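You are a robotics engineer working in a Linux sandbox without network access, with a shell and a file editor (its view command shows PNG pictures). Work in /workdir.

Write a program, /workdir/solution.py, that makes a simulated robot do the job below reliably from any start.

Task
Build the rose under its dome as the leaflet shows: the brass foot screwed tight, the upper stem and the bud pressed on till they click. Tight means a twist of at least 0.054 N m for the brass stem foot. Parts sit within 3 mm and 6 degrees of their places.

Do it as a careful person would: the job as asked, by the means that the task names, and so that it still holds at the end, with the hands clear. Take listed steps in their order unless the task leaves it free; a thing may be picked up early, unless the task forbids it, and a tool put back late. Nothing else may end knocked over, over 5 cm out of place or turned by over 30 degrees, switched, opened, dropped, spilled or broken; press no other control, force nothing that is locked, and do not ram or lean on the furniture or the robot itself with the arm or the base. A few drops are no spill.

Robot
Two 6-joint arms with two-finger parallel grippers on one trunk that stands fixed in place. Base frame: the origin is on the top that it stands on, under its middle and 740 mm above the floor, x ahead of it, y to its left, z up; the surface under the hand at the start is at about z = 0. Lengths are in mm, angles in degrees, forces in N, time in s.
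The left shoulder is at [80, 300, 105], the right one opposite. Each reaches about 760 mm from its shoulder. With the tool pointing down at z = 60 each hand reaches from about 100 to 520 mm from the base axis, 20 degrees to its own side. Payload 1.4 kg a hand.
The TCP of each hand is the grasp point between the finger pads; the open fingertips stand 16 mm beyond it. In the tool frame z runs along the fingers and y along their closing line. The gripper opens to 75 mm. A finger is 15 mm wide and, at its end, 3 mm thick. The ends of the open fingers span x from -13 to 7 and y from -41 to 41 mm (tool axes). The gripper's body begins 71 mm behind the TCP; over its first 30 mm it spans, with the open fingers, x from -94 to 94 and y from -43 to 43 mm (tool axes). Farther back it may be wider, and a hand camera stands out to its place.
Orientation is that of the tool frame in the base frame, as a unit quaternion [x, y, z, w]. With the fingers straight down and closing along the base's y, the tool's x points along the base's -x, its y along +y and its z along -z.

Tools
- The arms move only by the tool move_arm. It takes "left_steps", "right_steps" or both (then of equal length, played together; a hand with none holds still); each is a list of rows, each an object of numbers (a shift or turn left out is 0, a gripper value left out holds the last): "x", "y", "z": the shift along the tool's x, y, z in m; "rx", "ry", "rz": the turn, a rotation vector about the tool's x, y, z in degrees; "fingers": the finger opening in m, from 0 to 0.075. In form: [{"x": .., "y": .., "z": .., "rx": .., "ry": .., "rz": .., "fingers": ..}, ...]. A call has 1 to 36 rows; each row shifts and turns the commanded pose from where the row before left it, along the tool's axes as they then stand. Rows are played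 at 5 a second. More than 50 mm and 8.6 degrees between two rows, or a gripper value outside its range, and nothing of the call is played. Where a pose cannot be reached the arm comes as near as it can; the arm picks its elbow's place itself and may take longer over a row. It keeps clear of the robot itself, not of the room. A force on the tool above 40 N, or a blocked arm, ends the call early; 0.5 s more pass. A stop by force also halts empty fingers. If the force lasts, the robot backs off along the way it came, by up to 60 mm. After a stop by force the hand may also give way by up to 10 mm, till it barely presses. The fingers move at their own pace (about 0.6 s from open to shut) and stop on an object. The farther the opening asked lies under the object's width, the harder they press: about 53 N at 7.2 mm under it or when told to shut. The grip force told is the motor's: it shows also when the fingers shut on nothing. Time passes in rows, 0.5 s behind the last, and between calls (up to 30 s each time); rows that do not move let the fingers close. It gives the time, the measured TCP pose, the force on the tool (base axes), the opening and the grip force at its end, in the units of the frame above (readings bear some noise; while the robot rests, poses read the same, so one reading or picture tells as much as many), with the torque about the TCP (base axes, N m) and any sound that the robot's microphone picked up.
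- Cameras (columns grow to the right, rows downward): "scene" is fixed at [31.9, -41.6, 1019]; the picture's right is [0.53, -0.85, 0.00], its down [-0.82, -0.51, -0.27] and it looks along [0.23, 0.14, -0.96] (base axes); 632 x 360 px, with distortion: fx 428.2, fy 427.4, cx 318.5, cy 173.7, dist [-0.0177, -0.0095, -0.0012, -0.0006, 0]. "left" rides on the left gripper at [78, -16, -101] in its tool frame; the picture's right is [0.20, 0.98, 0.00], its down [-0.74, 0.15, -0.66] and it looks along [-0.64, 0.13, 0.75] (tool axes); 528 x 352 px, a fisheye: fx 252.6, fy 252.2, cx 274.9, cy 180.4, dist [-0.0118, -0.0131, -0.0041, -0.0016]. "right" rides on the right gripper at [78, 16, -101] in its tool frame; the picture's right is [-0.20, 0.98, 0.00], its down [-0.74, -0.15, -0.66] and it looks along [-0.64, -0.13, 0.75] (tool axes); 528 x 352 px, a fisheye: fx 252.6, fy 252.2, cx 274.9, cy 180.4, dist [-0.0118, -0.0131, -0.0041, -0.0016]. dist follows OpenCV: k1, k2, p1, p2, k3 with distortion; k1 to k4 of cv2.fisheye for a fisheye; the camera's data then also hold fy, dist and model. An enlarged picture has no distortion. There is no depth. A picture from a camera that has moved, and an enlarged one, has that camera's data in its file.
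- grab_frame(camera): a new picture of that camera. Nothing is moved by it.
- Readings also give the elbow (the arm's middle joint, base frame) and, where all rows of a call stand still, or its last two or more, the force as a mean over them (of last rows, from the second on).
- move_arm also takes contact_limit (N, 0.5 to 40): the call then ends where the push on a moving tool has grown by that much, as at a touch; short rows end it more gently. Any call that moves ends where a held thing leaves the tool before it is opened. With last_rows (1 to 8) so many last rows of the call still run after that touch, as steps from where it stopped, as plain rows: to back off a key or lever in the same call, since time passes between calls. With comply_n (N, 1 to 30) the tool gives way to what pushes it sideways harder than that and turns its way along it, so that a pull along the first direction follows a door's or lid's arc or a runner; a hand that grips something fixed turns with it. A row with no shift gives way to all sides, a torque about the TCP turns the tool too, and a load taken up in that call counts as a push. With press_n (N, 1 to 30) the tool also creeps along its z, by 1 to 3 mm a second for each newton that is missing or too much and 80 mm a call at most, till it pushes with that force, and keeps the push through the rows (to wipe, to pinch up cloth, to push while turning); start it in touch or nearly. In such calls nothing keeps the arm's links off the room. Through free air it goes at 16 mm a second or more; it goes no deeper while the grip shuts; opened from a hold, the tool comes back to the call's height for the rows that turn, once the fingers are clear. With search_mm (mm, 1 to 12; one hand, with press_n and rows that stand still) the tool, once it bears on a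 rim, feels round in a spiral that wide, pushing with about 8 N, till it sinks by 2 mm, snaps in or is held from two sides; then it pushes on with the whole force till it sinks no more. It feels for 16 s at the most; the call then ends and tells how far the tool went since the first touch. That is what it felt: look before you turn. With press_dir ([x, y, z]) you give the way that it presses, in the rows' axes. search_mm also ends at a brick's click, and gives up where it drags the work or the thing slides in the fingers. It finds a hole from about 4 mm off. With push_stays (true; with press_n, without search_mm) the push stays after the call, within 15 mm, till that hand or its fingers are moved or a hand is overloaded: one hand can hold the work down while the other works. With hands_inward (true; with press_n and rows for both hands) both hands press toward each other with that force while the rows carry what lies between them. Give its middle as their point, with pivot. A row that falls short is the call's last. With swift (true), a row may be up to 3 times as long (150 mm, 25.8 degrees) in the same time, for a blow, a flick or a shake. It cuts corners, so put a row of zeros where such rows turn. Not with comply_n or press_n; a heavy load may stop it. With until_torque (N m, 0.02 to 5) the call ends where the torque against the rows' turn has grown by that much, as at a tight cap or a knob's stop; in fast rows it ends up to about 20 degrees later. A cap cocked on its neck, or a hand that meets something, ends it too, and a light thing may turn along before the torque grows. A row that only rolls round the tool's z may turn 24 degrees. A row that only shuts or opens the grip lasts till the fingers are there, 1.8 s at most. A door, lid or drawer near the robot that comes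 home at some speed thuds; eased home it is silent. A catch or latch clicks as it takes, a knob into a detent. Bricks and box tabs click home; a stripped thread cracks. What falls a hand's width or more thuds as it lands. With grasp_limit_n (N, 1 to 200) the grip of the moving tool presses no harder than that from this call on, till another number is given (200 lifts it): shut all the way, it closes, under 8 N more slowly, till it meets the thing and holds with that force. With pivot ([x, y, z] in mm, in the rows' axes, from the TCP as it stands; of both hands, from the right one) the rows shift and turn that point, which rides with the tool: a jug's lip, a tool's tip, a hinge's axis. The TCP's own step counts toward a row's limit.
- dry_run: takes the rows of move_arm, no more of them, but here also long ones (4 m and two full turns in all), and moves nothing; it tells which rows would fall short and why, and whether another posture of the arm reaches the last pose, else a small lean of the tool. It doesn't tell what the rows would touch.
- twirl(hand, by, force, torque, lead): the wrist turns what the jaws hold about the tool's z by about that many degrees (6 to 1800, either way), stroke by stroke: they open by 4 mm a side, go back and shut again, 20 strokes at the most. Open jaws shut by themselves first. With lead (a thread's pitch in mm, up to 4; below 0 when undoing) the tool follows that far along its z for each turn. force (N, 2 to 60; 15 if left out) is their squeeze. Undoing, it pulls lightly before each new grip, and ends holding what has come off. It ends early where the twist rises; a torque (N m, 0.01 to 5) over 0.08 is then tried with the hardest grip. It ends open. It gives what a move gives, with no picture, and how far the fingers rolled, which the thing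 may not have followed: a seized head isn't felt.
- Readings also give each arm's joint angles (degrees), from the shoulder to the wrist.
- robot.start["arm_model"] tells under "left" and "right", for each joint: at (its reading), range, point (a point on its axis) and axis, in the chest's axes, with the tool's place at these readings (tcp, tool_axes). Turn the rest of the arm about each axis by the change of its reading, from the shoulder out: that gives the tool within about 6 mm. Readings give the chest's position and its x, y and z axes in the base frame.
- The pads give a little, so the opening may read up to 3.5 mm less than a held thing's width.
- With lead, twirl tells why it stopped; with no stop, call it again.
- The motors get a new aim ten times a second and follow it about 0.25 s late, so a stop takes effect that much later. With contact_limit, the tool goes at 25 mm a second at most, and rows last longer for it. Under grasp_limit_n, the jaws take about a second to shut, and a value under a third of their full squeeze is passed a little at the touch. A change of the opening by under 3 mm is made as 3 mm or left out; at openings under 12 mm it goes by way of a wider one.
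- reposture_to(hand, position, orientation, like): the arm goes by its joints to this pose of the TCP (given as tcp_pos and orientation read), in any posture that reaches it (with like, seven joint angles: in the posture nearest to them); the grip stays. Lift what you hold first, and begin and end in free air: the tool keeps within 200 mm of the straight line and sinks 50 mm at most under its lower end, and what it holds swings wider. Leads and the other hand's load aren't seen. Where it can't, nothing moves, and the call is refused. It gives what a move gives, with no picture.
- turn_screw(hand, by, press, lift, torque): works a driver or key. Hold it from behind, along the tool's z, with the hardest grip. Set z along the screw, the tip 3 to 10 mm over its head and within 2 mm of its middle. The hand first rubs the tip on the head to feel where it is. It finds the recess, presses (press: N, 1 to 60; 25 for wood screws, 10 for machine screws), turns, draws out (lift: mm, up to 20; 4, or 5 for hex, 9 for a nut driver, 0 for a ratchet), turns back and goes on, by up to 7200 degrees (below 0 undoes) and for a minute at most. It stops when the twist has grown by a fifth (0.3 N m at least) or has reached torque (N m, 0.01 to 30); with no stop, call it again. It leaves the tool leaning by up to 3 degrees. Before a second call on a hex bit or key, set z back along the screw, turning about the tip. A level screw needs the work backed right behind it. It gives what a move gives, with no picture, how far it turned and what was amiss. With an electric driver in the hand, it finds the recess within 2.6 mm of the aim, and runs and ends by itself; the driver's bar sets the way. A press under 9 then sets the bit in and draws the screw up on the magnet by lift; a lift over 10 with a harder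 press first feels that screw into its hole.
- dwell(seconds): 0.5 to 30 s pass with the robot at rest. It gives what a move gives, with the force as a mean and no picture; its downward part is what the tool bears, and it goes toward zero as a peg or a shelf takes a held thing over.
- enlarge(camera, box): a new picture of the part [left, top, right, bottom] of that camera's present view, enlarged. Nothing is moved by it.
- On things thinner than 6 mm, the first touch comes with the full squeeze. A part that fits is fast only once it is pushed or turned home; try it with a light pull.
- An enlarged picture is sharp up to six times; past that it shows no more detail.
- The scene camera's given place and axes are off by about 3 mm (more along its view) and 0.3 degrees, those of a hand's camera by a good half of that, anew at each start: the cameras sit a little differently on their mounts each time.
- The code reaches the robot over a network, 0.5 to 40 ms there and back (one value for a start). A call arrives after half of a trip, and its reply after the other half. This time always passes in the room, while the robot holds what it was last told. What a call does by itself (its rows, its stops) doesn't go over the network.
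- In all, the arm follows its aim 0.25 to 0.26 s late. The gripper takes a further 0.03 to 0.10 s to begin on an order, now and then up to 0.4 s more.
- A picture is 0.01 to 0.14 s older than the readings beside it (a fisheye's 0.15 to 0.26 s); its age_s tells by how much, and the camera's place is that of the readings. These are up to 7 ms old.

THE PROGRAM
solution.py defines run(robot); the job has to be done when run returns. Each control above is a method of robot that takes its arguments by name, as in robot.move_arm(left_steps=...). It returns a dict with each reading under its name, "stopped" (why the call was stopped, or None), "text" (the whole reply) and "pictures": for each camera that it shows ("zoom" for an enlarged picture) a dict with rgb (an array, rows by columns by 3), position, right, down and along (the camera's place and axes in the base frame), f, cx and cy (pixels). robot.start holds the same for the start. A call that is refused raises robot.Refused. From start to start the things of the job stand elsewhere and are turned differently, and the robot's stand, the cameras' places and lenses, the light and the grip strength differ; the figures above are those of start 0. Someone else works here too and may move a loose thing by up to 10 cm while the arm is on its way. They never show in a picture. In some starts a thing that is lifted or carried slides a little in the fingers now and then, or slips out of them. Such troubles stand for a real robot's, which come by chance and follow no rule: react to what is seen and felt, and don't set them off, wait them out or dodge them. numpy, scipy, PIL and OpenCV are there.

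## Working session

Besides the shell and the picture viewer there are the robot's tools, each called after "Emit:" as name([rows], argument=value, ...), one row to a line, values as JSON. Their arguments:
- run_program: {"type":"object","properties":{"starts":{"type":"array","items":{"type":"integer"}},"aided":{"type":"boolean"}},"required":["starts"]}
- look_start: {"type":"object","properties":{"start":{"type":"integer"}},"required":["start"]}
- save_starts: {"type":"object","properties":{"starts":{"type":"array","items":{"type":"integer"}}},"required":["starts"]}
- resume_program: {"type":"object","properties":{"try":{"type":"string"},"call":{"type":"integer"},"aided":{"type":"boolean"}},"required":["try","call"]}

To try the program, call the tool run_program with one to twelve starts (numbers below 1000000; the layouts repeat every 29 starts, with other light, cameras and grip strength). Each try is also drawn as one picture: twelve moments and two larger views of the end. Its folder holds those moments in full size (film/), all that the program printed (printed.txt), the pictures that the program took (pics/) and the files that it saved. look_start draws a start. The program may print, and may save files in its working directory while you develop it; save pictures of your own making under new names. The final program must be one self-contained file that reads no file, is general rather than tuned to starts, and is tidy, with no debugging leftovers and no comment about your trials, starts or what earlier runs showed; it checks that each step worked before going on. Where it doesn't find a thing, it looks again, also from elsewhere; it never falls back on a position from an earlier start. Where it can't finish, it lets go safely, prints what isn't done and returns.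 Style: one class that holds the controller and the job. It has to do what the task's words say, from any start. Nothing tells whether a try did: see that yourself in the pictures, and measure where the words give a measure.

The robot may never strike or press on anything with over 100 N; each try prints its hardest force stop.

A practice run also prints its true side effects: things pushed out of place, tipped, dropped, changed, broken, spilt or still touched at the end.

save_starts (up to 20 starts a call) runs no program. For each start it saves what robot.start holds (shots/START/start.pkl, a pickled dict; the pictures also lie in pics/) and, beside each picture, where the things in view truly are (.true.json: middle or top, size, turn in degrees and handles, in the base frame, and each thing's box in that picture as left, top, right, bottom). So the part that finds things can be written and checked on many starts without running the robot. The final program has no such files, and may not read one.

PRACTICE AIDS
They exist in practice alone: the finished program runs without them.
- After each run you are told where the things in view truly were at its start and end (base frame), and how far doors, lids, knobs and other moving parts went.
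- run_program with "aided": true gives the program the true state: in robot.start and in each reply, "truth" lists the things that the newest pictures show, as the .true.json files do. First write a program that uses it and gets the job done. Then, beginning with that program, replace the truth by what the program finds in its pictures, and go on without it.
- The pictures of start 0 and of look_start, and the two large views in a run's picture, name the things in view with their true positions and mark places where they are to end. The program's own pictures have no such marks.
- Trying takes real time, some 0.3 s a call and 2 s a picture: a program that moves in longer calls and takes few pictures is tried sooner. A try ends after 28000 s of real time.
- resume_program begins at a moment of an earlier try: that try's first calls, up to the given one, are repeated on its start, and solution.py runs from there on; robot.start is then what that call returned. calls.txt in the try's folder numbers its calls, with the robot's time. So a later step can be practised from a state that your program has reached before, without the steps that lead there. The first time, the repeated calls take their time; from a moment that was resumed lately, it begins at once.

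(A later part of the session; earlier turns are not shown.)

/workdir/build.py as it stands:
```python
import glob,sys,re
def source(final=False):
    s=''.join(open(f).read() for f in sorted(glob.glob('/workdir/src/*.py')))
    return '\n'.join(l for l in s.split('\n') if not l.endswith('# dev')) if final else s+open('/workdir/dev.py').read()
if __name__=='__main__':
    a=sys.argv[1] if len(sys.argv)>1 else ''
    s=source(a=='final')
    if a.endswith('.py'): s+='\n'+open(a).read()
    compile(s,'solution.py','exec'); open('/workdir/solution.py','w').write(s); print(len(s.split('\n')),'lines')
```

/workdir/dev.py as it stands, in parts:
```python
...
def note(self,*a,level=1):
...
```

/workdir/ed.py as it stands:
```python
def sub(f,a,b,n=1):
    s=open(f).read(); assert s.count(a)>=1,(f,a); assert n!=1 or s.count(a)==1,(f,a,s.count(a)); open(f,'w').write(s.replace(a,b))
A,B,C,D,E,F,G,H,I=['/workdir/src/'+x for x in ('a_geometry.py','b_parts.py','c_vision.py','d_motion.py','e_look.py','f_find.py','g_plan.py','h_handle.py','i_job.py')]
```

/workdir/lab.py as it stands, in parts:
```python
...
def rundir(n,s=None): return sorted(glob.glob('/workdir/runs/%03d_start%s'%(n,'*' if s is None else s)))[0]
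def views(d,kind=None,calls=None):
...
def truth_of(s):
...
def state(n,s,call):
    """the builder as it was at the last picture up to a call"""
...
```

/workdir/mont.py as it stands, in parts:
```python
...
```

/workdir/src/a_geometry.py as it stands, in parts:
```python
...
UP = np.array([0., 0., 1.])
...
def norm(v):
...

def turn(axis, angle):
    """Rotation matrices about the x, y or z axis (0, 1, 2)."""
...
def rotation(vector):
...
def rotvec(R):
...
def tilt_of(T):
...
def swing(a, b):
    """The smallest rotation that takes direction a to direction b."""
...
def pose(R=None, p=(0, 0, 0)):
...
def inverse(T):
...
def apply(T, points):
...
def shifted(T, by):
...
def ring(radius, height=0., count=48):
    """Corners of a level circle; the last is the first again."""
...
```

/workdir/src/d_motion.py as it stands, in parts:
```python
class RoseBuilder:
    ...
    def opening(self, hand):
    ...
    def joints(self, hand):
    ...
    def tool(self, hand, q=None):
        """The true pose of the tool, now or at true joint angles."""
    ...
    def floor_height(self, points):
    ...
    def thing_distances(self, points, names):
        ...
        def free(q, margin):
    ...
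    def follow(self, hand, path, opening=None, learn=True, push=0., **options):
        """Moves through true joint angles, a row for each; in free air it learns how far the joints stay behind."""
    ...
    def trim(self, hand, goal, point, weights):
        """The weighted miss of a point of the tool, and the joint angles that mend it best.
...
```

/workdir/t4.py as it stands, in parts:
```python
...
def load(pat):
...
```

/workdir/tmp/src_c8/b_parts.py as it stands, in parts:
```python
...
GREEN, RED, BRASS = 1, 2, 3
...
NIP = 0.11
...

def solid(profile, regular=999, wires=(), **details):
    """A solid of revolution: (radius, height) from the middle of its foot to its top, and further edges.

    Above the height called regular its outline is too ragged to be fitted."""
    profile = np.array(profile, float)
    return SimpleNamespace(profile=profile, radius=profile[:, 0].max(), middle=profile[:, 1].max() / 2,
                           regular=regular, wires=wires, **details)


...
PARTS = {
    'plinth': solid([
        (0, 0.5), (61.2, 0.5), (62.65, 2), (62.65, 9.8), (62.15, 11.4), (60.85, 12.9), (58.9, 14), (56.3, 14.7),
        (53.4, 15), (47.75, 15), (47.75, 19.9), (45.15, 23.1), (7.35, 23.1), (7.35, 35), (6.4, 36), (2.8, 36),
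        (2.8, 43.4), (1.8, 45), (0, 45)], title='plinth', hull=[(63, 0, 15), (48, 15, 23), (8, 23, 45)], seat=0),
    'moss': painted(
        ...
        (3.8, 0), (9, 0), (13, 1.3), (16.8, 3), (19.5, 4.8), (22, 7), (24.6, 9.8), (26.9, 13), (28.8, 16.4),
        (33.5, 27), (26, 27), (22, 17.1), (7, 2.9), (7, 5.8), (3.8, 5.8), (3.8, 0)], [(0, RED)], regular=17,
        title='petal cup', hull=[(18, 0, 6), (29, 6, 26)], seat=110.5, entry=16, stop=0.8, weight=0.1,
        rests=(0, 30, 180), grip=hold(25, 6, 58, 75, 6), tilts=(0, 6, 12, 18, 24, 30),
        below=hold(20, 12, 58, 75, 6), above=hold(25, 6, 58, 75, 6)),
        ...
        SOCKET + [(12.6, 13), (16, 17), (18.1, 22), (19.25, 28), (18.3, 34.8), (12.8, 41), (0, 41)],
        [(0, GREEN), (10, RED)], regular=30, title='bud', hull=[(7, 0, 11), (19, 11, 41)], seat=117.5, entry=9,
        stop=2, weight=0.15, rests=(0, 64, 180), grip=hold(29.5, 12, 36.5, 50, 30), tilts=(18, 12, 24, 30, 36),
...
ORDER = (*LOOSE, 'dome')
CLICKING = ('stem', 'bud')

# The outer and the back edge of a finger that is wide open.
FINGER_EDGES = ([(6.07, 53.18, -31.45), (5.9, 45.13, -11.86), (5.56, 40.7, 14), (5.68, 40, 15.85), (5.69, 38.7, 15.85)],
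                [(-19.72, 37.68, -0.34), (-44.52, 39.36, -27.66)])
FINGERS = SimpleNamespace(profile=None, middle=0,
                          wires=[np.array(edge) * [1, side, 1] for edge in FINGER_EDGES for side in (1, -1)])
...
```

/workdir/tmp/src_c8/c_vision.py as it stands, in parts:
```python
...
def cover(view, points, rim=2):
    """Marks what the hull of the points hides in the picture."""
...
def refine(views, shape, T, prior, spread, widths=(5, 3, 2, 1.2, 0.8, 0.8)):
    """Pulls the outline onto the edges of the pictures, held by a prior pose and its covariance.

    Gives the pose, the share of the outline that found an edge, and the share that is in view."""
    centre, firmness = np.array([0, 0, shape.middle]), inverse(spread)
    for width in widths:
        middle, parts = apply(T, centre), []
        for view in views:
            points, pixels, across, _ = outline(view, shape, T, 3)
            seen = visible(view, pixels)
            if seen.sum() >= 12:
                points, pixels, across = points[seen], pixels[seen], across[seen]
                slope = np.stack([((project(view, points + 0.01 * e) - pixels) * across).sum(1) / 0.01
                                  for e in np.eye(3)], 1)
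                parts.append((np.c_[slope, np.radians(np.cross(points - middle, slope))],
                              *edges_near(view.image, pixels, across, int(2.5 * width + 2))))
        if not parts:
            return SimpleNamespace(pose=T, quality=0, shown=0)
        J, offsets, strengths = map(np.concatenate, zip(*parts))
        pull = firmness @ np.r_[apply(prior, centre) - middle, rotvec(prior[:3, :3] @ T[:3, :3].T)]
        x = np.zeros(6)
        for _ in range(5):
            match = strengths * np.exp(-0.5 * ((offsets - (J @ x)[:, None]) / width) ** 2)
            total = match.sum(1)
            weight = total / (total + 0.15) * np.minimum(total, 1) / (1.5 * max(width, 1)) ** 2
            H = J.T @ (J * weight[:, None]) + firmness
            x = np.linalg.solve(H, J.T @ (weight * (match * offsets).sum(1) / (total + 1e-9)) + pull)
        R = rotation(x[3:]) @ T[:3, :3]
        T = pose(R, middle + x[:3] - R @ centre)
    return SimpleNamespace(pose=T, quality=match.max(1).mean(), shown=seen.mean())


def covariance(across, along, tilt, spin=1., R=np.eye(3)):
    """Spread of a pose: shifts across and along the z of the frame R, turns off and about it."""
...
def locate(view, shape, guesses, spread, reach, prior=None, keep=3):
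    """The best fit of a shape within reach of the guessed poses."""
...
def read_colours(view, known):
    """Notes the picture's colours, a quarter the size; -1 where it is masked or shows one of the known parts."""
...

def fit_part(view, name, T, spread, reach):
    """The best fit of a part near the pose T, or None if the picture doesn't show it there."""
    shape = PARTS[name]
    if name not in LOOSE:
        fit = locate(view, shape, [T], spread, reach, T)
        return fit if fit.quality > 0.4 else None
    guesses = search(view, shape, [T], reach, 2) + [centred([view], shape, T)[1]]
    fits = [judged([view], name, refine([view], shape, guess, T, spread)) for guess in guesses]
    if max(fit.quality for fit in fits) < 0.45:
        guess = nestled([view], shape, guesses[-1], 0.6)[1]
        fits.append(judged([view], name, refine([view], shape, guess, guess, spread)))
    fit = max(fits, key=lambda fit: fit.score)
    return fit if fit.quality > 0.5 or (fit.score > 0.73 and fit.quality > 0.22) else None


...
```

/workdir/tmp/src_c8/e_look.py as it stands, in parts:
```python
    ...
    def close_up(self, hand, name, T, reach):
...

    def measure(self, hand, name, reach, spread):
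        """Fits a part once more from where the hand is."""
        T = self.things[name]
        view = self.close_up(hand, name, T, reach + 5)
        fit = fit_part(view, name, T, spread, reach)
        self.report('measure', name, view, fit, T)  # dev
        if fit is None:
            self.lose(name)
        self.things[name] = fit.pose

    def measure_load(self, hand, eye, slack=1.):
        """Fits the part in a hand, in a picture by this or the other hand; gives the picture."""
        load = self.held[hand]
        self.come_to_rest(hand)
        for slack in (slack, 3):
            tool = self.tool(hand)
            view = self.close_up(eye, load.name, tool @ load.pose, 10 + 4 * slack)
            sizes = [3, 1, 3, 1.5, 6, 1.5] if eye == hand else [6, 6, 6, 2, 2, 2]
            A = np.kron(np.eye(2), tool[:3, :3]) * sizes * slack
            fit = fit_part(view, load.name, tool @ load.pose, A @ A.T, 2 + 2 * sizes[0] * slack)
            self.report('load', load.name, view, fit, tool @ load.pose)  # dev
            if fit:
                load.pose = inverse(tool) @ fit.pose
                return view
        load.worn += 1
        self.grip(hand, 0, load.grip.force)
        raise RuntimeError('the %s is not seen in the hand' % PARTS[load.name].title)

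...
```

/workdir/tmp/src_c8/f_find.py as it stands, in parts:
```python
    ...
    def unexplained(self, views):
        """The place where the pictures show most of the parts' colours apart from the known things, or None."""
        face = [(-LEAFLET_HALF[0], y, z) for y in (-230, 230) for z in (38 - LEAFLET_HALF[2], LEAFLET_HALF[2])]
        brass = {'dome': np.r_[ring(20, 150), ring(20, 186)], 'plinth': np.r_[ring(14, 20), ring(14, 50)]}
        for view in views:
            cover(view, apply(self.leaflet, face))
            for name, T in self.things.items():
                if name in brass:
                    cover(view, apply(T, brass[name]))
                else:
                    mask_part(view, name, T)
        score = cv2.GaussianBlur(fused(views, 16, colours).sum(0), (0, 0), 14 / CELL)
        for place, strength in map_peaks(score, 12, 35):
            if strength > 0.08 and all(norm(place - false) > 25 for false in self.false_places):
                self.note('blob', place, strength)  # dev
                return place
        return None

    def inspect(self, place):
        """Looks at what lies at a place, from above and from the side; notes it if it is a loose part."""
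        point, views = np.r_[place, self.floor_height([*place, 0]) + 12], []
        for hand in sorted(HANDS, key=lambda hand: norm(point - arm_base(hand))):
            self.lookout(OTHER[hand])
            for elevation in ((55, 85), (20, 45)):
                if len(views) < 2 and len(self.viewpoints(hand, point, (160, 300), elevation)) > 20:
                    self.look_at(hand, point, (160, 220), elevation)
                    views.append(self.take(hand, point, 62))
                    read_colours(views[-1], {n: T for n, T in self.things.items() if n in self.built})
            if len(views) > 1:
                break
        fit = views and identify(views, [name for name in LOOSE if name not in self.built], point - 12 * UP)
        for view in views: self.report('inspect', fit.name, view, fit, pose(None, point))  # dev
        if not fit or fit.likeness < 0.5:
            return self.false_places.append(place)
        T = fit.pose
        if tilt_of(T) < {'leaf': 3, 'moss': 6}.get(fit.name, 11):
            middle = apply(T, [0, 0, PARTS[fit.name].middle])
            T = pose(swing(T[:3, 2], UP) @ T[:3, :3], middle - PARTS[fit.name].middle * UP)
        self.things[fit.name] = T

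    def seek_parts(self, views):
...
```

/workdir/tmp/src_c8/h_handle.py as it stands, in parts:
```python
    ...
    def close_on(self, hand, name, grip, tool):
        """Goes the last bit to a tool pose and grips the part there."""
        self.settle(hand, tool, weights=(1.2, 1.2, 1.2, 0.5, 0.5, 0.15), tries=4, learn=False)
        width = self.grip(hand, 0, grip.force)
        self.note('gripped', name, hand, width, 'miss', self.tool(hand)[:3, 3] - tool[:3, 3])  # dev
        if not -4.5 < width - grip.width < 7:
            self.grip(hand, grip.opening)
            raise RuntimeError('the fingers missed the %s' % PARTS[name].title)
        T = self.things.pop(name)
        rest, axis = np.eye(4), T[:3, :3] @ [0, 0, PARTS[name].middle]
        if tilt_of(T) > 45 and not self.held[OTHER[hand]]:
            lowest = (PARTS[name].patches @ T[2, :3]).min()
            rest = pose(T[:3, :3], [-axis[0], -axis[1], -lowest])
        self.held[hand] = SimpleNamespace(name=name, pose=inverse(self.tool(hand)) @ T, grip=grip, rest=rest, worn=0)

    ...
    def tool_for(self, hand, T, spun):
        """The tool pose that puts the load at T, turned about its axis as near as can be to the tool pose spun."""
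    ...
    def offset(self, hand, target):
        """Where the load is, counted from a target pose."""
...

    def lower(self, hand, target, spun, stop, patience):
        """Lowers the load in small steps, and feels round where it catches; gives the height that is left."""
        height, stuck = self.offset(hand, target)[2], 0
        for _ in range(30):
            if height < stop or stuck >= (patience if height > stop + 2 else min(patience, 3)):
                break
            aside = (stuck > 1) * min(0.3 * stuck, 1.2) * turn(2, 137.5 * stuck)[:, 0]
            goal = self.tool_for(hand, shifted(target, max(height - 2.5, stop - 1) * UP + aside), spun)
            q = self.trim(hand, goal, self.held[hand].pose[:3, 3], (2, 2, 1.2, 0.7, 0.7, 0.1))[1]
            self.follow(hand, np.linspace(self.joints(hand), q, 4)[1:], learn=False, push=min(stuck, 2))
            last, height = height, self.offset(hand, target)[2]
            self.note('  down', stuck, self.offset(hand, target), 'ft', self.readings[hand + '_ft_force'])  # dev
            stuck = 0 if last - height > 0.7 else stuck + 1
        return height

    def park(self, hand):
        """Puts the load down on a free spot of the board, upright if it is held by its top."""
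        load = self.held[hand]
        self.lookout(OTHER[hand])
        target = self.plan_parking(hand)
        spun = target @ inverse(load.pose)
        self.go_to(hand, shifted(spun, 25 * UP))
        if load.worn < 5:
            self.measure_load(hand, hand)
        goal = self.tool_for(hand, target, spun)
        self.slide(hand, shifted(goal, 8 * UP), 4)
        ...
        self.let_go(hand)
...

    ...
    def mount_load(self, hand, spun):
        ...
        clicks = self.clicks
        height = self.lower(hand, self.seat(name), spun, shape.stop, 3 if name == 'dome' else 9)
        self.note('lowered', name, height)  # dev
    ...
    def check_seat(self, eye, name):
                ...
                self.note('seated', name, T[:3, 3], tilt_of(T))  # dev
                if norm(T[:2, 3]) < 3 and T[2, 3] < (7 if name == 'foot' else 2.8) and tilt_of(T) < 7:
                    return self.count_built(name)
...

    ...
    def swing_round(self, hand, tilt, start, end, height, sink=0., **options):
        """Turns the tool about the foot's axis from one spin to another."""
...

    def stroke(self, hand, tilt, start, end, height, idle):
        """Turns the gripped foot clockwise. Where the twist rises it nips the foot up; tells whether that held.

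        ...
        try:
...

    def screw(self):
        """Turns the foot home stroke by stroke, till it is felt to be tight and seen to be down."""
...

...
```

```bash
cd /workdir; for s in 29 33 36 41; do echo == $s; grep -E "^ *[0-9]+ +[0-9]+ (inspect|measure|load|gripped|lift) " runs/043_start$s/dev.log | grep -E "cup|bud" | sed -e 's/shown [0-9.]* //' | cut -c1-150; done | head -120
```

```text
== 29
115   291 inspect cup left q 0.57 like 0.81 [328.82 136.88  18.78] tilt 8.33 shift [-11.18  10.88  -2.22] turn 8.33
115   291 inspect cup left q 0.57 like 0.81 [328.82 136.88  18.78] tilt 8.33 shift [-11.18  10.88  -2.22] turn 8.33
139   353 inspect bud left q 0.53 like 0.73 [427.81 236.27  13.6 ] tilt 2.32 shift [-12.19   2.27   1.6 ] turn 2.32
139   353 inspect bud left q 0.53 like 0.73 [427.81 236.27  13.6 ] tilt 2.32 shift [-12.19   2.27   1.6 ] turn 2.32
1432  2961 lift cup left tilt 18 score 26.99 direct True
1438  2973 measure cup left q 0.56 like 0.92 [325.31 131.4   15.77] tilt 4.74 shift [-4.3  -3.69 -2.87] turn 4.74
1440  2976 measure cup left q 0.51 like 0.92 [326.69 132.95  14.62] tilt 4.73 shift [ 1.38  1.55 -1.15] turn 0.66
1445  2988 gripped cup left 58.00 miss [ 0.38 -0.47  0.41]
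1447  2992 load cup left q 0.55 like 0.93 [327.46 131.95  54.54] tilt 4.46 shift [ 0.79 -1.08 -1.9 ] turn 0.77
1454  3003 load cup left q 0.53 like 0.88 [219.38   1.56 152.99] tilt 4.48 shift [0.45 0.09 0.28] turn 4.48
1465  3025 load cup left q 0.46 like 0.88 [216.94   3.68 137.57] tilt 1.01 shift [-0.63  1.17 -2.06] turn 0.85
1470  3033 load cup left q 0.53 like 0.85 [219.48   2.42 141.24] tilt 0.70 shift [ 1.08 -1.97  0.77] turn 0.49
1473  3036 load cup left q 0.50 like 0.85 [217.39   5.72 138.12] tilt 1.04 shift [-0.61  1.28 -2.41] turn 0.94
1501  3098 measure cup left q 0.51 like 0.89 [218.31   2.31 117.94] tilt 1.59 shift [ 0.44 -1.32 -1.95] turn 1.35
1508  3112 lift bud left tilt 18 score 20.26 direct True
1511  3118 measure bud left q 0.50 like 0.83 [423.38 234.31  14.42] tilt 3.02 shift [-4.75 -2.73  0.85] turn 3.02
1513  3122 measure bud left q 0.45 like 0.83 [424.14 236.17  12.84] tilt 2.52 shift [ 0.77  1.85 -1.59] turn 0.56
1521  3140 gripped bud left 35.60 miss [-0.01 -0.56  0.37]
1523  3144 load bud left q 0.54 like 0.85 [424.23 236.05  53.46] tilt 3.08 shift [ 1.21 -0.61 -1.47] turn 0.73
1530  3155 load bud left q 0.56 like 0.85 [220.83   2.52 151.92] tilt 0.83 shift [ 0.1  -0.12 -0.36] turn 0.79
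1534  3161 load bud left q 0.62 like 0.74 [219.13   2.16 139.3 ] tilt 0.12 shift [ 0.34 -0.39 -0.41] turn 0.91
1541  3174 load bud left q 0.59 like 0.73 [217.92   2.13 140.62] tilt 0.18 shift [ 0.28 -0.26 -0.32] turn 0.32
1546  3182 load bud left q 0.58 like 0.74 [217.04   2.62 140.83] tilt 0.79 shift [-0.26  0.22  0.34] turn 0.41
== 33
121   300 inspect cup left q 0.56 like 0.88 [395.46  74.92  10.17] tilt 7.82 shift [-10.54   4.92 -10.83] turn 7.82
121   300 inspect cup left q 0.56 like 0.88 [395.46  74.92  10.17] tilt 7.82 shift [-10.54   4.92 -10.83] turn 7.82
132   326 inspect bud left q 0.50 like 0.73 [474.59 147.16   9.48] tilt 3.67 shift [-11.41   1.16  -2.52] turn 3.67
132   326 inspect bud left q 0.50 like 0.73 [474.59 147.16   9.48] tilt 3.67 shift [-11.41   1.16  -2.52] turn 3.67
1156  2370 lift cup right tilt 18 score 27.58 direct True
1166  2389 measure cup right q 0.61 like 0.89 [396.19  72.98   8.35] tilt 2.57 shift [-0.85 -0.99 -1.69] turn 2.57
1168  2392 measure cup right q 0.63 like 0.89 [397.43  73.04   7.41] tilt 2.24 shift [ 1.25  0.05 -0.94] turn 0.38
1174  2407 gripped cup right 55.40 miss [-0.57 -1.21 -1.  ]
1176  2411 load cup right q 0.61 like 0.90 [398.48  73.21  50.43] tilt 1.78 shift [ 0.65 -0.58  0.19] turn 0.35
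1183  2423 load cup right q 0.59 like 0.88 [311.86 -50.12 149.97] tilt 0.12 shift [ 0.26  0.15 -0.15] turn 0.33
1192  2441 load cup right q 0.60 like 0.86 [312.38 -49.85 140.49] tilt 0.22 shift [ 0.15  0.09 -0.17] turn 0.08
1208  2473 measure cup right q 0.62 like 0.88 [313.25 -49.44 118.44] tilt 1.06 shift [ 0.54  0.14 -1.25] turn 0.98
1214  2484 lift bud left tilt 24 score 29.27 direct True
1217  2491 measure bud left q 0.49 like 0.87 [472.76 149.97   9.95] tilt 3.36 shift [-1.54  4.09  0.52] turn 3.36
1219  2494 measure bud left q 0.47 like 0.87 [473.78 150.46   8.8 ] tilt 3.49 shift [ 1.02  0.49 -1.16] turn 0.13
1227  2513 gripped bud left 35.90 miss [ 0.06 -0.71  0.24]
1229  2517 load bud left q 0.61 like 0.89 [475.28 150.02  49.69] tilt 4.64 shift [ 1.71 -0.51 -1.67] turn 1.09
1235  2528 load bud left q 0.62 like 0.82 [312.72 -49.44 145.12] tilt 0.20 shift [-0.54  0.63  0.63] turn 0.66
1240  2536 load bud left q 0.61 like 0.76 [311.11 -49.79 141.44] tilt 0.52 shift [-0.37  0.57  0.75] turn 0.31
1245  2544 load bud left q 0.64 like 0.73 [312.18 -50.85 140.75] tilt 1.22 shift [-0.09  0.04 -0.  ] turn 0.99
== 36
123   300 inspect cup left q 0.67 like 0.88 [360.3   60.7    9.71] tilt 3.55 shift [ -9.7    2.7  -11.29] turn 3.55
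123   300 inspect cup left q 0.67 like 0.88 [360.3   60.7    9.71] tilt 3.55 shift [ -9.7    2.7  -11.29] turn 3.55
134   322 inspect bud left q 0.48 like 0.77 [381.02 250.52   7.15] tilt 3.16 shift [ -6.98  -1.48 -13.85] turn 3.16
134   322 inspect bud left q 0.48 like 0.77 [381.02 250.52   7.15] tilt 3.16 shift [ -6.98  -1.48 -13.85] turn 3.16
837  1806 lift cup right tilt 18 score 27.40 direct True
845  1821 measure cup right q 0.60 like 0.91 [361.21  60.31   8.17] tilt 2.17 shift [ 0.85  0.45 -1.51] turn 2.17
847  1825 measure cup right q 0.60 like 0.90 [363.04  61.53   8.36] tilt 1.82 shift [1.83 1.21 0.18] turn 0.65
854  1841 gripped cup right 57.30 miss [-0.01  0.04 -0.03]
856  1845 load cup right q 0.61 like 0.92 [364.05  61.24  50.84] tilt 1.43 shift [ 0.03 -0.51 -0.81] turn 0.30
863  1856 load cup right q 0.68 like 0.88 [311.15 -47.83 151.72] tilt 0.37 shift [-0.11 -0.09  0.17] turn 0.04
870  1869 load cup right q 0.67 like 0.88 [311.09 -47.34 140.5 ] tilt 0.46 shift [-0.12 -0.11  0.12] turn 0.16
886  1901 measure cup right q 0.61 like 0.87 [311.03 -47.34 118.92] tilt 2.29 shift [ 0.17 -0.03 -0.55] turn 2.41
892  1912 lift bud left tilt 24 score 29.45 direct True
895  1919 measure bud left q 0.53 like 0.93 [381.71 252.45   6.09] tilt 1.21 shift [-0.26  2.55 -1.03] turn 1.21
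897  1923 measure bud left q 0.46 like 0.89 [380.13 253.57   7.84] tilt 5.30 shift [-1.58  1.12  1.74] turn 4.31
903  1936 gripped bud left 35.40 miss [ 0.28 -0.17 -0.29]
905  1940 load bud left q 0.48 like 0.86 [382.53 252.95  50.27] tilt 7.77 shift [ 0.46 -0.36 -0.91] turn 2.71
912  1955 load bud left q 0.53 like 0.86 [310.04 -46.49 151.94] tilt 3.24 shift [-0.02  0.67 -0.66] turn 3.22
922  1975 load bud left q 0.66 like 0.82 [311.91 -50.44 143.1 ] tilt 4.65 shift [ 0.69 -1.19  0.58] turn 4.22
927  1984 load bud left q 0.64 like 0.85 [310.   -47.78 141.61] tilt 2.42 shift [-1.17  1.    1.5 ] turn 2.26
932  1992 load bud left q 0.68 like 0.81 [311.3  -48.42 139.62] tilt 2.17 shift [ 0.53 -0.42 -0.47] turn 2.41
== 41
118   290 inspect cup left q 0.78 like 0.90 [371.5  102.1    8.63] tilt 2.56 shift [-10.5    2.1  -12.37] turn 2.56
118   290 inspect cup left q 0.78 like 0.90 [371.5  102.1    8.63] tilt 2.56 shift [-10.5    2.1  -12.37] turn 2.56
132   318 inspect bud left q 0.77 like 0.87 [408.13 340.25  41.23] tilt 177.96 shift [ 2.13  2.25 29.23] turn 177.96
132   318 inspect bud left q 0.77 like 0.87 [408.13 340.25  41.23] tilt 177.96 shift [ 2.13  2.25 29.23] turn 177.96
1203  2471 lift cup left tilt 24 score 29.53 direct True
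1209  2483 measure cup left q 0.55 like 0.92 [370.91 100.65   8.23] tilt 0.74 shift [-0.91 -0.94 -0.39] turn 0.74
1211  2486 measure cup left q 0.45 like 0.92 [373.04 101.27   7.09] tilt 1.20 shift [ 2.13  0.61 -1.14] turn 1.08
1218  2503 gripped cup left 58.00 miss [-0.09  0.43  0.3 ]
1220  2507 load cup left q 0.58 like 0.86 [379.27  99.39  46.7 ] tilt 1.11 shift [ 4.15 -1.78 -4.91] turn 0.94
1227  2518 load cup left q 0.54 like 0.84 [305.59 -35.24 152.96] tilt 0.52 shift [ 0.36 -0.29 -0.88] turn 0.78
1233  2528 load cup left q 0.59 like 0.82 [303.93 -33.4  139.25] tilt 0.42 shift [ 0.17 -0.02 -0.34] turn 0.52
1238  2536 load cup left q 0.59 like 0.83 [304.54 -33.16 140.28] tilt 0.65 shift [ 0.51 -0.41 -0.34] turn 0.65
1248  2556 load cup left q 0.59 like 0.83 [304.06 -32.17 139.87] tilt 0.41 shift [ 0.24 -0.1  -0.2 ] turn 0.16
1269  2602 load cup left q 0.62 like 0.82 [304.43 -31.84 150.47] tilt 0.80 shift [-0.12  0.21 -0.16] turn 0.73
1279  2622 load cup left q 0.62 like 0.81 [303.75 -32.46 139.73] tilt 0.26 shift [-0.11  0.11 -0.04] turn 0.38
1285  2632 load cup left q 0.59 like 0.84 [304.96 -33.53 140.04] tilt 1.66 shift [ 0.52 -0.6   0.11] turn 1.71
1289  2637 load cup left q 0.58 like 0.81 [304.25 -32.7  141.03] tilt 0.64 shift [-0.07  0.1  -0.17] turn 0.54
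1314  2694 load cup left q 0.60 like 0.83 [305.32 -33.05 154.69] tilt 0.32 shift [-0.11  0.18  0.1 ] turn 0.26
1317  2698 load cup left q 0.58 like 0.82 [305.07 -33.74 140.96] tilt 0.22 shift [0.06 0.01 0.01] turn 0.11
1321  2703 load cup left q 0.59 like 0.83 [305.44 -32.92 140.36] tilt 1.40 shift [ 0.33 -0.56  0.09] turn 1.38
1329  2718 load cup left q 0.60 like 0.81 [304.19 -32.45 139.93] tilt 1.39 shift [-0.32  0.23 -0.21] turn 1.11
1360  2787 load cup left q 0.60 like 0.84 [290.3  122.32  33.56] tilt 0.26 shift [-0.4   0.45  0.43] turn 0.42
1373  2816 measure cup left q 0.50 like 0.91 [289.9  123.24   6.75] tilt 1.03 shift [-3.34  1.51 -2.25] turn 1.03
1373  2816 lift cup right tilt 18 score 18.64 direct True
1388  2849 measure cup right q 0.76 like 0.88 [288.54 126.08   6.31] tilt 0.49 shift [-1.37  2.84 -0.44] turn 1.22
1390  2852 measure cup right q 0.71 like 0.87 [289.5  125.64   5.97] tilt 0.35 shift [ 0.96 -0.44 -0.34] turn 0.25
1396  2866 gripped cup right 57.40 miss [-0.33  0.69 -0.  ]
1398  2870 load cup right q 0.65 like 0.90 [289.49 126.86  49.98] tilt 0.73 shift [0.04 0.9  0.44] turn 0.43
1405  2881 load cup right q 0.63 like 0.91 [303.57 -33.05 151.58] tilt 0.20 shift [ 0.03  0.04 -0.03] turn 0.06
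1413  2896 load cup right q 0.62 like 0.90 [305.57 -33.61 139.62] tilt 0.48 shift [-0.02 -0.04  0.02] turn 0.07
1418  2904 load cup right q 0.61 like 0.90 [304.67 -33.7  139.68] tilt 0.42 shift [ 0.    0.01 -0.01] turn 0.02
1422  2909 load cup right q 0.64 like 0.90 [305.48 -33.79 139.95] tilt 0.50 shift [-0.02 -0.04  0.03] turn 0.04
1439  2944 measure cup right q 0.73 like 0.86 [306.51 -33.15 117.69] tilt 0.74 shift [ 0.59  0.76 -1.54] turn 0.96
1445  2954 lift bud left tilt -175 score 29.76 direct True
1448  2962 measure bud left q 0.62 like 0.91 [409.66 340.23  40.45] tilt 179.28 shift [ 1.53 -0.02 -0.78] turn 1.33
1450  2965 measure bud left q 0.59 like 0.93 [409.72 339.93  40.6 ] tilt 179.22 shift [ 0.06 -0.3   0.15] turn 0.31
1463  2996 gripped bud left 12.90 miss [ 0.64 -0.46  0.93]
1465  2999 load bud left q 0.56 like 0.94 [410.8  340.05  81.65] tilt 179.66 shift [ 0.83 -0.4  -0.33] turn 0.68
1475  3028 load bud left q 0.55 like 0.87 [243.43 -54.45 287.43] tilt 86.59 shift [ 0.09  0.19 -0.06] turn 0.23
1479  3039 measure bud right q 0.49 like 0.88 [244.9  -52.2  287.36] tilt 88.06 shift [ 1.47  2.25 -0.07] turn 1.46
1481  3043 measure bud right q 0.49 like 0.88 [242.84 -51.96 286.02] tilt 87.35 shift [-2.06  0.24 -1.34] turn 0.73
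1483  3046 measure bud right q 0.51 like 0.86 [241.5  -52.8  286.58] tilt 86.60 shift [-1.34 -0.84  0.56] turn 0.75
1488  3058 gripped bud right 36.40 miss [-0.36  0.27 -0.22]
1494  3067 load bud right q 0.70 like 0.86 [240.43 -53.73 287.08] tilt 86.47 shift [-0.78 -1.46  0.98] turn 0.16
1504  3093 load bud right q 0.70 like 0.91 [ 267.43 -183.87   35.66] tilt 0.35 shift [ 0.02 -0.02  0.04] turn 0.09
1515  3117 measure bud right q 0.57 like 0.82 [ 268.59 -185.62    7.39] tilt 0.22 shift [ 2.46  0.52 -1.61] turn 0.22
1515  3117 lift bud right tilt 18 score 12.76 direct True
1521  3124 measure bud right q 0.53 like 0.91 [ 269.45 -186.      6.13] tilt 0.75 shift [ 0.86 -0.38 -1.26] turn 0.90
1523  3127 measure bud right q 0.51 like 0.84 [ 270.36 -185.56    5.22] tilt 1.28 shift [ 0.91  0.43 -0.91] turn 0.59
1527  3136 gripped bud right 36.40 miss [ 0.02 -0.18  0.06]
1529  3140 load bud right q 0.67 like 0.92 [ 267.45 -184.81   50.11] tilt 1.18 shift [-2.94 -0.46  3.54] turn 0.84
1538  3156 load bud right q 0.68 like 0.79 [305.83 -34.86 151.75] tilt 0.35 shift [-0.87 -0.31  0.87] turn 0.10
```

```bash
cd /workdir; cat > tmp/t1.py <<'EOF'
exec(open('/workdir/lab.py').read())
for s in range(15):
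    t=truth_of(s); print(s,' '.join('%s(%.0f,%.0f z%.0f t%.0f)'%(n[:5],*t[n]['centre'][:2],t[n]['foot_top_z'][0],t[n]['tilt']) for n in ('plinth','dome','moss','foot','leaf','stem','cup','bud') if n in t))
EOF
python tmp/t1.py
```

```text
0 plint(214,5 z9 t0) dome(360,-33 z9 t0) moss(219,240 z9 t0) foot(359,42 z3 t99) leaf(254,365 z9 t0) stem(305,-162 z8 t86) cup(332,130 z9 t0) bud(426,236 z9 t0)
1 plint(310,-64 z9 t0) dome(405,-204 z9 t0) moss(302,46 z9 t0) foot(268,-148 z3 t99) leaf(275,237 z9 t0) stem(171,-264 z-5 t86) cup(403,82 z8 t3) bud(377,316 z0 t0)
2 plint(290,72 z9 t0) dome(413,-80 z9 t0) moss(317,198 z9 t0) leaf(342,292 z9 t0) cup(411,194 z9 t0) bud(291,427 z0 t0)
3 plint(274,12 z9 t0) dome(365,-128 z9 t0) moss(221,144 z9 t0) foot(376,-17 z3 t99) leaf(252,292 z9 t0) stem(239,-234 z8 t86) cup(305,141 z9 t0) bud(407,165 z9 t0)
4 plint(310,-50 z9 t0) dome(412,-185 z9 t0) moss(265,85 z9 t0) foot(291,-136 z3 t99) leaf(304,196 z9 t0) stem(180,-62 z-4 t86) cup(397,73 z8 t2) bud(474,150 z9 t0)
5 plint(295,-66 z9 t0) dome(402,-194 z9 t0) moss(263,60 z9 t0) foot(397,-87 z0 t97) leaf(256,160 z9 t0) stem(177,9 z-9 t115) cup(388,85 z9 t0) bud(350,223 z9 t0)
6 plint(262,-93 z9 t0) dome(402,-142 z9 t0) moss(279,51 z9 t0) foot(294,-180 z3 t99) leaf(239,285 z-5 t7) stem(206,-233 z8 t86) cup(404,99 z9 t0) bud(196,65 z9 t0)
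7 plint(310,-50 z9 t0) dome(345,-199 z9 t0) moss(265,85 z9 t0) foot(406,-16 z0 t97) leaf(485,159 z-19 t29) stem(177,-176 z-4 t86) cup(361,61 z9 t0) bud(381,254 z9 t0)
8 plint(262,-2 z9 t0) dome(357,-149 z9 t0) moss(214,132 z9 t0) leaf(331,242 z7 t5) stem(150,-213 z-9 t112) cup(324,135 z9 t0) bud(408,156 z9 t0)
9 plint(310,50 z9 t0) dome(412,-85 z9 t0) moss(269,157 z9 t0) foot(292,-71 z0 t97) leaf(240,292 z9 t0) stem(234,-138 z5 t86) cup(416,207 z9 t0) bud(334,282 z9 t0)
10 plint(295,51 z9 t0) dome(401,-81 z9 t0) moss(266,206 z9 t0) foot(308,-72 z3 t99) leaf(387,440 z0 t0) stem(240,-197 z8 t86) cup(384,166 z9 t0) bud(290,387 z0 t0)
11 plint(394,18 z9 t0) dome(391,-138 z9 t0) moss(278,149 z9 t0) foot(278,16 z3 t99) leaf(383,233 z9 t0) stem(192,-128 z8 t86) cup(369,154 z8 t2) bud(473,179 z9 t0)
12 plint(305,-32 z9 t0) dome(405,-169 z9 t0) moss(262,103 z9 t0) foot(417,-76 z0 t97) leaf(314,212 z9 t0) stem(186,-215 z-5 t81) cup(372,102 z9 t0) bud(409,340 z0 t180)
13 plint(319,-140 z9 t0) dome(398,-287 z9 t0) moss(264,-1 z9 t0) foot(314,-254 z3 t99) leaf(356,182 z-3 t6) stem(221,-175 z8 t86) cup(401,-23 z9 t0) bud(405,91 z9 t0)
14 plint(260,50 z9 t0) dome(362,-85 z9 t0) moss(215,185 z9 t0) foot(286,-95 z0 t97) leaf(271,288 z9 t0) stem(274,-175 z5 t86) cup(290,167 z9 t0) bud(357,348 z9 t0)
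```

```bash
cd /workdir; cat > tmp/t1.py <<'EOF'
exec(open('/workdir/lab.py').read())
for s in range(15):
    t=truth_of(s); print(s,' '.join('%s%s'%(n[:5],t[n].get('size')) for n in ('plinth','dome','moss','cup','bud') if n in t))
print(t['cup'])
d=rundir(43,29); vs=views(d,'zoom',[1438,1440,1447,1454,1465,1470,1501,1511])
print([v.call for v in vs])
EOF
python tmp/t1.py; cd runs/043_start29; ls v1438* v1440* v1447* v1454* v1465* v1470* v1501* v1511* ; python ../../mont.py ../../tmp/m1.png 4 400 v0115*inspect* v1438*.jpg v1440*.jpg v1447*.jpg v1454*load*.jpg v1465*load*.jpg v1470*load*.jpg
```

```text
0 plint[126.0, 126.0, 45.0] dome[105.0, 105.0, 181.0] moss[57.0, 57.0, 12.0] cup[58.0, 56.0, 27.0] bud[37.0, 37.0, 41.0]
1 plint[126.0, 126.0, 45.0] dome[105.0, 105.0, 181.0] moss[57.0, 57.0, 12.0] cup[58.0, 56.0, 27.0] bud[37.0, 37.0, 41.0]
2 plint[126.0, 126.0, 45.0] dome[105.0, 105.0, 181.0] moss[57.0, 57.0, 12.0] cup[58.0, 56.0, 27.0] bud[37.0, 37.0, 41.0]
3 plint[126.0, 126.0, 45.0] dome[105.0, 105.0, 181.0] moss[57.0, 57.0, 12.0] cup[58.0, 56.0, 27.0] bud[37.0, 37.0, 41.0]
4 plint[126.0, 126.0, 45.0] dome[105.0, 105.0, 181.0] moss[57.0, 57.0, 12.0] cup[58.0, 56.0, 27.0] bud[37.0, 37.0, 41.0]
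5 plint[126.0, 126.0, 45.0] dome[105.0, 105.0, 181.0] moss[57.0, 57.0, 12.0] cup[58.0, 56.0, 27.0] bud[37.0, 37.0, 41.0]
6 plint[126.0, 126.0, 45.0] dome[105.0, 105.0, 181.0] moss[57.0, 57.0, 12.0] cup[58.0, 56.0, 27.0] bud[37.0, 37.0, 41.0]
7 plint[126.0, 126.0, 45.0] dome[105.0, 105.0, 181.0] moss[57.0, 57.0, 12.0] cup[58.0, 56.0, 27.0] bud[37.0, 37.0, 41.0]
8 plint[126.0, 126.0, 45.0] dome[105.0, 105.0, 181.0] moss[57.0, 57.0, 12.0] cup[58.0, 56.0, 27.0] bud[37.0, 37.0, 41.0]
9 plint[126.0, 126.0, 45.0] dome[105.0, 105.0, 181.0] moss[57.0, 57.0, 12.0] cup[58.0, 56.0, 27.0] bud[37.0, 37.0, 41.0]
10 plint[126.0, 126.0, 45.0] dome[105.0, 105.0, 181.0] moss[57.0, 57.0, 12.0] cup[58.0, 56.0, 27.0] bud[37.0, 37.0, 41.0]
11 plint[126.0, 126.0, 45.0] dome[105.0, 105.0, 181.0] moss[57.0, 57.0, 12.0] cup[58.0, 56.0, 27.0] bud[37.0, 37.0, 41.0]
12 plint[126.0, 126.0, 45.0] dome[105.0, 105.0, 181.0] moss[57.0, 57.0, 12.0] cup[58.0, 56.0, 27.0] bud[37.0, 37.0, 41.0]
13 plint[126.0, 126.0, 45.0] dome[105.0, 105.0, 181.0] moss[57.0, 57.0, 12.0] cup[58.0, 56.0, 27.0] bud[37.0, 37.0, 41.0]
14 plint[126.0, 126.0, 45.0] dome[105.0, 105.0, 181.0] moss[57.0, 57.0, 12.0] cup[58.0, 56.0, 27.0] bud[37.0, 37.0, 41.0]
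{'name': 'petal cup', 'centre': [290.0, 167.0, 23.0], 'size': [58.0, 56.0, 27.0], 'yaw': 83.0, 'tilt': 0, 'foot_top_z': [9.0, 36.0], 'box': [53, -81, 189, 37]}
[1438, 1440, 1447, 1454, 1465, 1470, 1501, 1511]
v1438_205_measure-cup.jpg
v1440_206_measure-cup.jpg
v1447_207_load-cup.jpg
v1454_208_load-cup.jpg
v1465_211_load-cup.jpg
v1470_214_load-cup.jpg
v1501_221_measure-cup.jpg
v1511_222_measure-bud.jpg
```

View /workdir/tmp/m1.png

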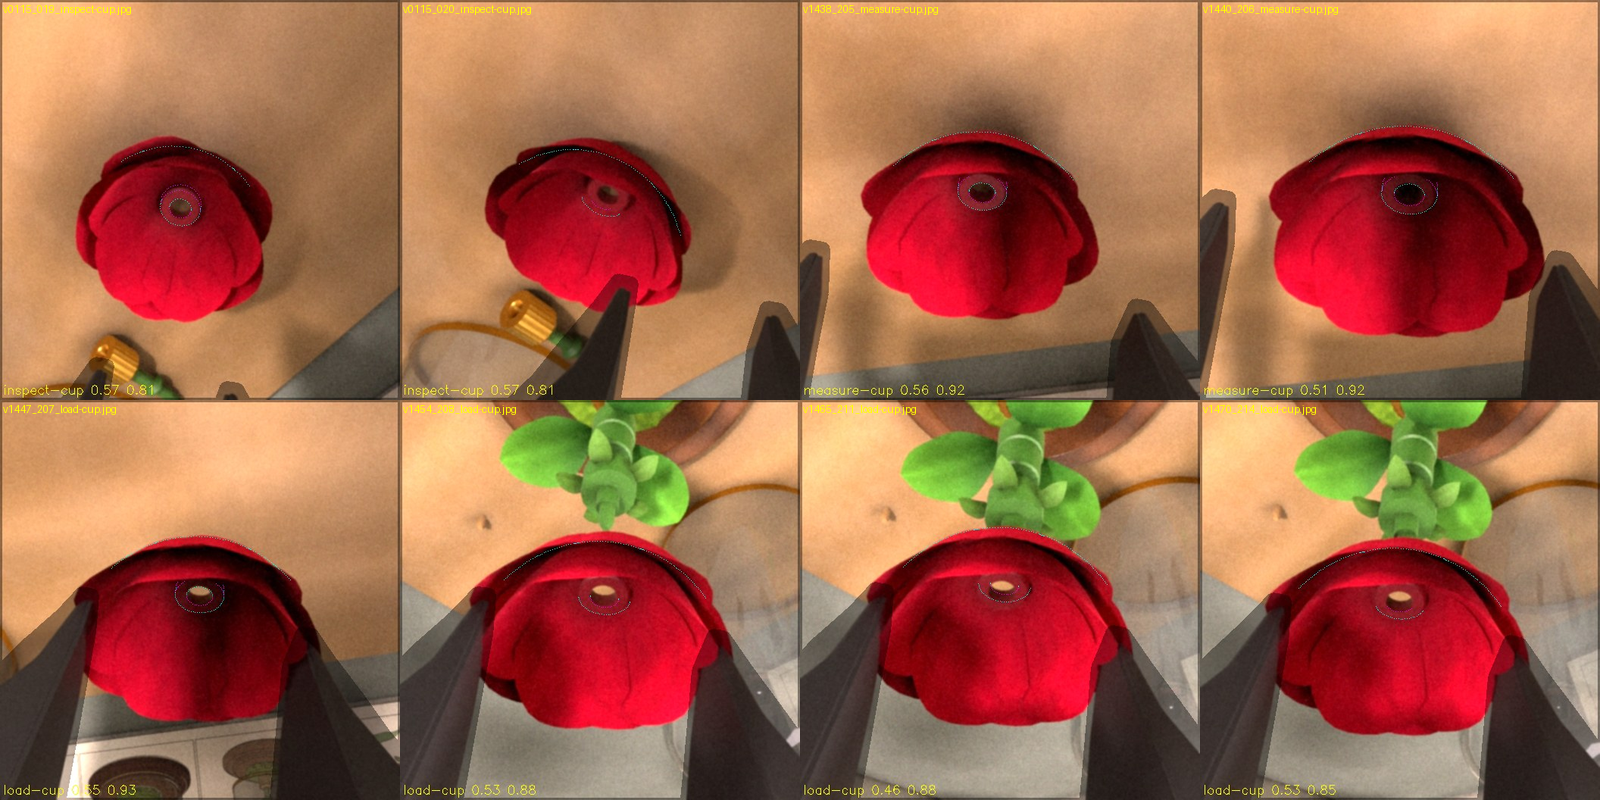

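```bash
cd /workdir; cat > tmp/e1.py <<'EOF'
exec(open('/workdir/ed.py').read())
# scale nuisance
sub(B,'''def solid(profile, regular=999, wires=(), **details):''','''def solid(profile, regular=999, wires=(), vague=0.01, **details):''')
sub(B,'''    Above the height called regular its outline is too ragged to be fitted."""''','''    Above the height called regular its outline is too ragged to be fitted; vague is the doubt in its size (%)."""''')
sub(B,"regular=regular, wires=wires, **details)","regular=regular, wires=wires, vague=vague, **details)")
sub(B,"FINGERS = SimpleNamespace(profile=None, middle=0,","FINGERS = SimpleNamespace(profile=None, middle=0, vague=0.01,")
sub(B,"[(0, RED)], regular=17,\n","[(0, RED)], regular=17, vague=3,\n")
sub(B,"regular=30, title='bud',","regular=30, vague=1.5, title='bud',")
sub(B,"tilts=(0, 6, 12, 18, 24, 30),","tilts=(0, 6, 12, 18),")
sub(C,"    centre, firmness = np.array([0, 0, shape.middle]), inverse(spread)\n","    centre, firmness = np.array([0, 0, shape.middle]), np.eye(7) / shape.vague ** 2\n    firmness[:6, :6] = inverse(spread)\n")
sub(C,"""                parts.append((np.c_[slope, np.radians(np.cross(points - middle, slope))],
""","""                arms = points - middle
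                parts.append((np.c_[slope, np.radians(np.cross(arms, slope)), (arms * slope).sum(1) / 100],
""")
sub(C,"rotvec(prior[:3, :3] @ T[:3, :3].T)]\n        x = np.zeros(6)","rotvec(prior[:3, :3] @ T[:3, :3].T), 0]\n        x = np.zeros(7)")
sub(C,"R = rotation(x[3:]) @ T[:3, :3]","R = rotation(x[3:6]) @ T[:3, :3]")
sub(C,'''def fit_part(view, name, T, spread, reach):
    """The best fit of a part near the pose T, or None if the picture doesn't show it there."""''','''def fit_part(view, name, T, prior, spread, reach):
    """The best fit of a part near the pose T, or None if the picture doesn't show it there."""''')
sub(C,"fit = locate(view, shape, [T], spread, reach, T)\n        return fit if","fit = locate(view, shape, [T], spread, reach, prior)\n        return fit if")
sub(C,"refine([view], shape, guess, T, spread)) for guess in guesses]","refine([view], shape, guess, prior, spread)) for guess in guesses]")
# measuring
sub(E,'''    def measure(self, hand, name, reach, spread):
        """Fits a part once more from where the hand is."""
        T = self.things[name]
        view = self.close_up(hand, name, T, reach + 5)
        fit = fit_part(view, name, T, spread, reach)
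''','''    def standing(self, name, T):
        """The pose upright on the floor, if a part seems to stand there; else None."""
        middle = apply(T, [0, 0, PARTS[name].middle])
        floor = self.floor_height(middle + ring(3.5, 0, 8)).max()
        if any(self.held.values()) or self.thing_distances(middle * [1, 1, 0] + 15 * UP, {'plinth'} - {name}) < 0:
            return None
        if tilt_of(T) < {'leaf': 3, 'moss': 6}.get(name, 11) and abs(T[2, 3] - floor) < 13:
            return pose(swing(T[:3, 2], UP) @ T[:3, :3], [*middle[:2], floor])
        return None

    def measure(self, hand, name, reach, spread):
        """Fits a part once more from where the hand is."""
        T = self.things[name]
        view, prior = self.close_up(hand, name, T, reach + 5), self.standing(name, T)
        if prior is not None:
            spread = covariance(reach, 1.2, 0.6, 4)
        fit = fit_part(view, name, T, T if prior is None else prior, spread, reach)
''')
sub(E,'''            sizes = [3, 1, 3, 1.5, 6, 1.5] if eye == hand else [6, 6, 6, 2, 2, 2]
            A = np.kron(np.eye(2), tool[:3, :3]) * sizes * slack
            fit = fit_part(view, load.name, tool @ load.pose, A @ A.T, 2 + 2 * sizes[0] * slack)
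''','''            sizes = [2.5, 1, 2.5, 1.5, 5, 1.5] if eye == hand else [6, 6, 6, 2, 2, 2]
            A = np.kron(np.eye(2), tool[:3, :3]) * sizes * slack
            prior = tool @ (load.taken if eye == hand else load.pose)
            fit = fit_part(view, load.name, tool @ load.pose, prior, A @ A.T, 2 + 2.4 * sizes[0] * slack)
''')
sub(E,'''                load.pose = inverse(tool) @ fit.pose
                return view
''','''                load.pose = inverse(tool) @ fit.pose
                if norm(load.pose[:3, 3] - load.taken[:3, 3]) > 4:
                    load.taken = load.pose
                return view
''')
sub(H,'''        self.held[hand] = SimpleNamespace(name=name, pose=inverse(self.tool(hand)) @ T, grip=grip, rest=rest, worn=0)''',
'''        taken = inverse(self.tool(hand)) @ T
        self.held[hand] = SimpleNamespace(name=name, pose=taken, taken=taken, grip=grip, rest=rest, worn=0)''')
sub(F,'''        T = fit.pose
        if tilt_of(T) < {'leaf': 3, 'moss': 6}.get(fit.name, 11):
            middle = apply(T, [0, 0, PARTS[fit.name].middle])
            T = pose(swing(T[:3, 2], UP) @ T[:3, :3], middle - PARTS[fit.name].middle * UP)
        self.things[fit.name] = T
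''','''        upright = self.standing(fit.name, fit.pose)
        self.things[fit.name] = fit.pose if upright is None else upright
''')
sub(F,'''        brass = {'dome': np.r_[ring(20, 150), ring(20, 186)], 'plinth': np.r_[ring(14, 20), ring(14, 50)]}
''','''        brass = {'dome': [np.r_[ring(20, 150), ring(20, 186)], np.r_[ring(55, -2), ring(55, 7)]],
                 'plinth': [np.r_[ring(14, 20), ring(14, 50)]]}
''')
sub(F,'''                if name in brass:
                    cover(view, apply(T, brass[name]))
                else:
''','''                for patch in brass.get(name, ()):
                    cover(view, apply(T, patch))
                if name not in brass:
''')
# lower
s=open(H).read(); a=s.index("    def lower(self"); b=s.index("    def park(self")
open(H,'w').write(s[:a]+'''    def nudge(self, hand, T, spun, push=0.):
        """Takes one small step that brings the load toward the pose T."""
        q = self.trim(hand, self.tool_for(hand, T, spun), self.held[hand].pose[:3, 3], (2, 2, 1.2, 0.7, 0.7, 0.1))[1]
        self.follow(hand, np.linspace(self.joints(hand), q, 4)[1:], learn=False, push=push)

    def lower(self, hand, target, spun, stop, patience):
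        """Lowers the load in small steps, and pecks round where it catches; gives the height that is left."""
        height, stuck, aside = self.offset(hand, target)[2], 0, np.zeros(3)
        for _ in range(40):
            if height < stop or stuck >= (patience if height > stop + 2 else min(patience, 3)):
                break
            if not stuck:
                caught = self.offset(hand, target) * [1, 1, 0]
            if stuck > 1 and height > stop + 2:
                aside = caught / 2 + 0.75 * np.sqrt(stuck - 1) * turn(2, 137.5 * stuck)[:, 0]
                self.nudge(hand, shifted(target, (height + 1.5) * UP + aside), spun)
            self.nudge(hand, shifted(target, max(height - 2.5, stop - 1) * UP + aside), spun, min(stuck, 2))
            now = self.offset(hand, target)[2]
            self.note('  down', stuck, self.offset(hand, target), 'ft', self.readings[hand + '_ft_force'])  # dev
            height, stuck = min(height, now), 0 if height - now > 0.7 else stuck + 1
        return height

'''+s[b:])
sub(H,"shape.stop, 3 if name == 'dome' else 9)","shape.stop, 6 if name == 'dome' else 12)")
sub(H,"if norm(T[:2, 3]) < 3 and T[2, 3] < (7 if name == 'foot' else 2.8) and tilt_of(T) < 7:","if norm(T[:2, 3]) < 4.5 and T[2, 3] < SEATED.get(name, 2.8) and tilt_of(T) < 7:")
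sub(B,"CLICKING = ('stem', 'bud')\n","CLICKING = ('stem', 'bud')\n# How far above its seat a part may be seen once it has been let go there.\nSEATED = {'moss': 4, 'foot': 7, 'leaf': 4.5, 'cup': 2.8, 'dome': 2.8}\n")
sub(H,"SEATED.get(name, 2.8)","SEATED[name]")
# stroke
s=open(H).read(); a=s.index("    def stroke(self"); b=s.index("    def screw(self")
open(H,'w').write(s[:a]+'''    def stroke(self, hand, tilt, spin, end, height, idle):
        """Turns the gripped foot clockwise, near its seat bit by bit; tells whether the twist rose and stayed up.

        idle gathers the twist that is read while the foot runs free. The push keeps the plinth from turning."""
        firm = 0
        while firm == 1 or (not firm and spin > end):
            step = 3 if firm else min(spin - end, 18 if height < 0.9 else 360)
            self.swing_round(hand, tilt, spin, spin - step, height, step / 360, learn=False, push=10)
            spin, height, twist = spin - step, height - step / 360, self.readings[hand + '_moment'][2]
            self.note('  turn', spin, twist, np.median(idle), self.opening(hand))  # dev
            firm = (firm + 1) * (twist > np.median(idle) + NIP)
            if not firm:
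                idle.append(twist)
        return firm > 1

'''+s[b:])
EOF
python tmp/e1.py; python build.py; cat > tmp/t2.py <<'EOF'
exec(open('/workdir/lab.py').read())
import re
for n,s in ((43,29),(43,33),(43,36),(43,41),(40,38)):
    d=rundir(n,s); tr_=truth_of(s-29)
    for name in ('cup','bud'):
        L=[l.split() for l in open(d+'/dev.log') if re.match(r' *\d+ +\d+ measure %s'%name,l)][:2]
        calls=[int(l[0]) for l in L]; vs=views(d,'zoom',calls); b=state(n,s,calls[0]); T=vs[0].things[name]; pl=vs[0].things['plinth'][:3,3]-[*tr_['plinth']['centre'][:2],9]
        U=b.standing(name,T); T=T if U is None else U
        out=[]
        for v,reach in zip(vs,(10,4)):
            read_colours(v,{}); P=b.standing(name,T)
            f=fit_part(v,name,T,T if P is None else P,covariance(reach,1.2,.6,4),reach); T=f.pose
            out.append('%s t%.1f q%.2f'%(T[:3,3]-[*tr_[name]['centre'][:2],9 if T[2,3]<30 else 41],tilt_of(T),f.quality))
        print(s,name,*out,'plinth err',pl)
EOF
python tmp/t2.py
```

```text
2169 linesTraceback (most recent call last):
  File "/workdir/tmp/t2.py", line 12, in <module>
    f=fit_part(v,name,T,T if P is None else P,covariance(reach,1.2,.6,4),reach); T=f.pose
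                                                                                   ^^^^^^
AttributeError: 'NoneType' object has no attribute 'pose'
```

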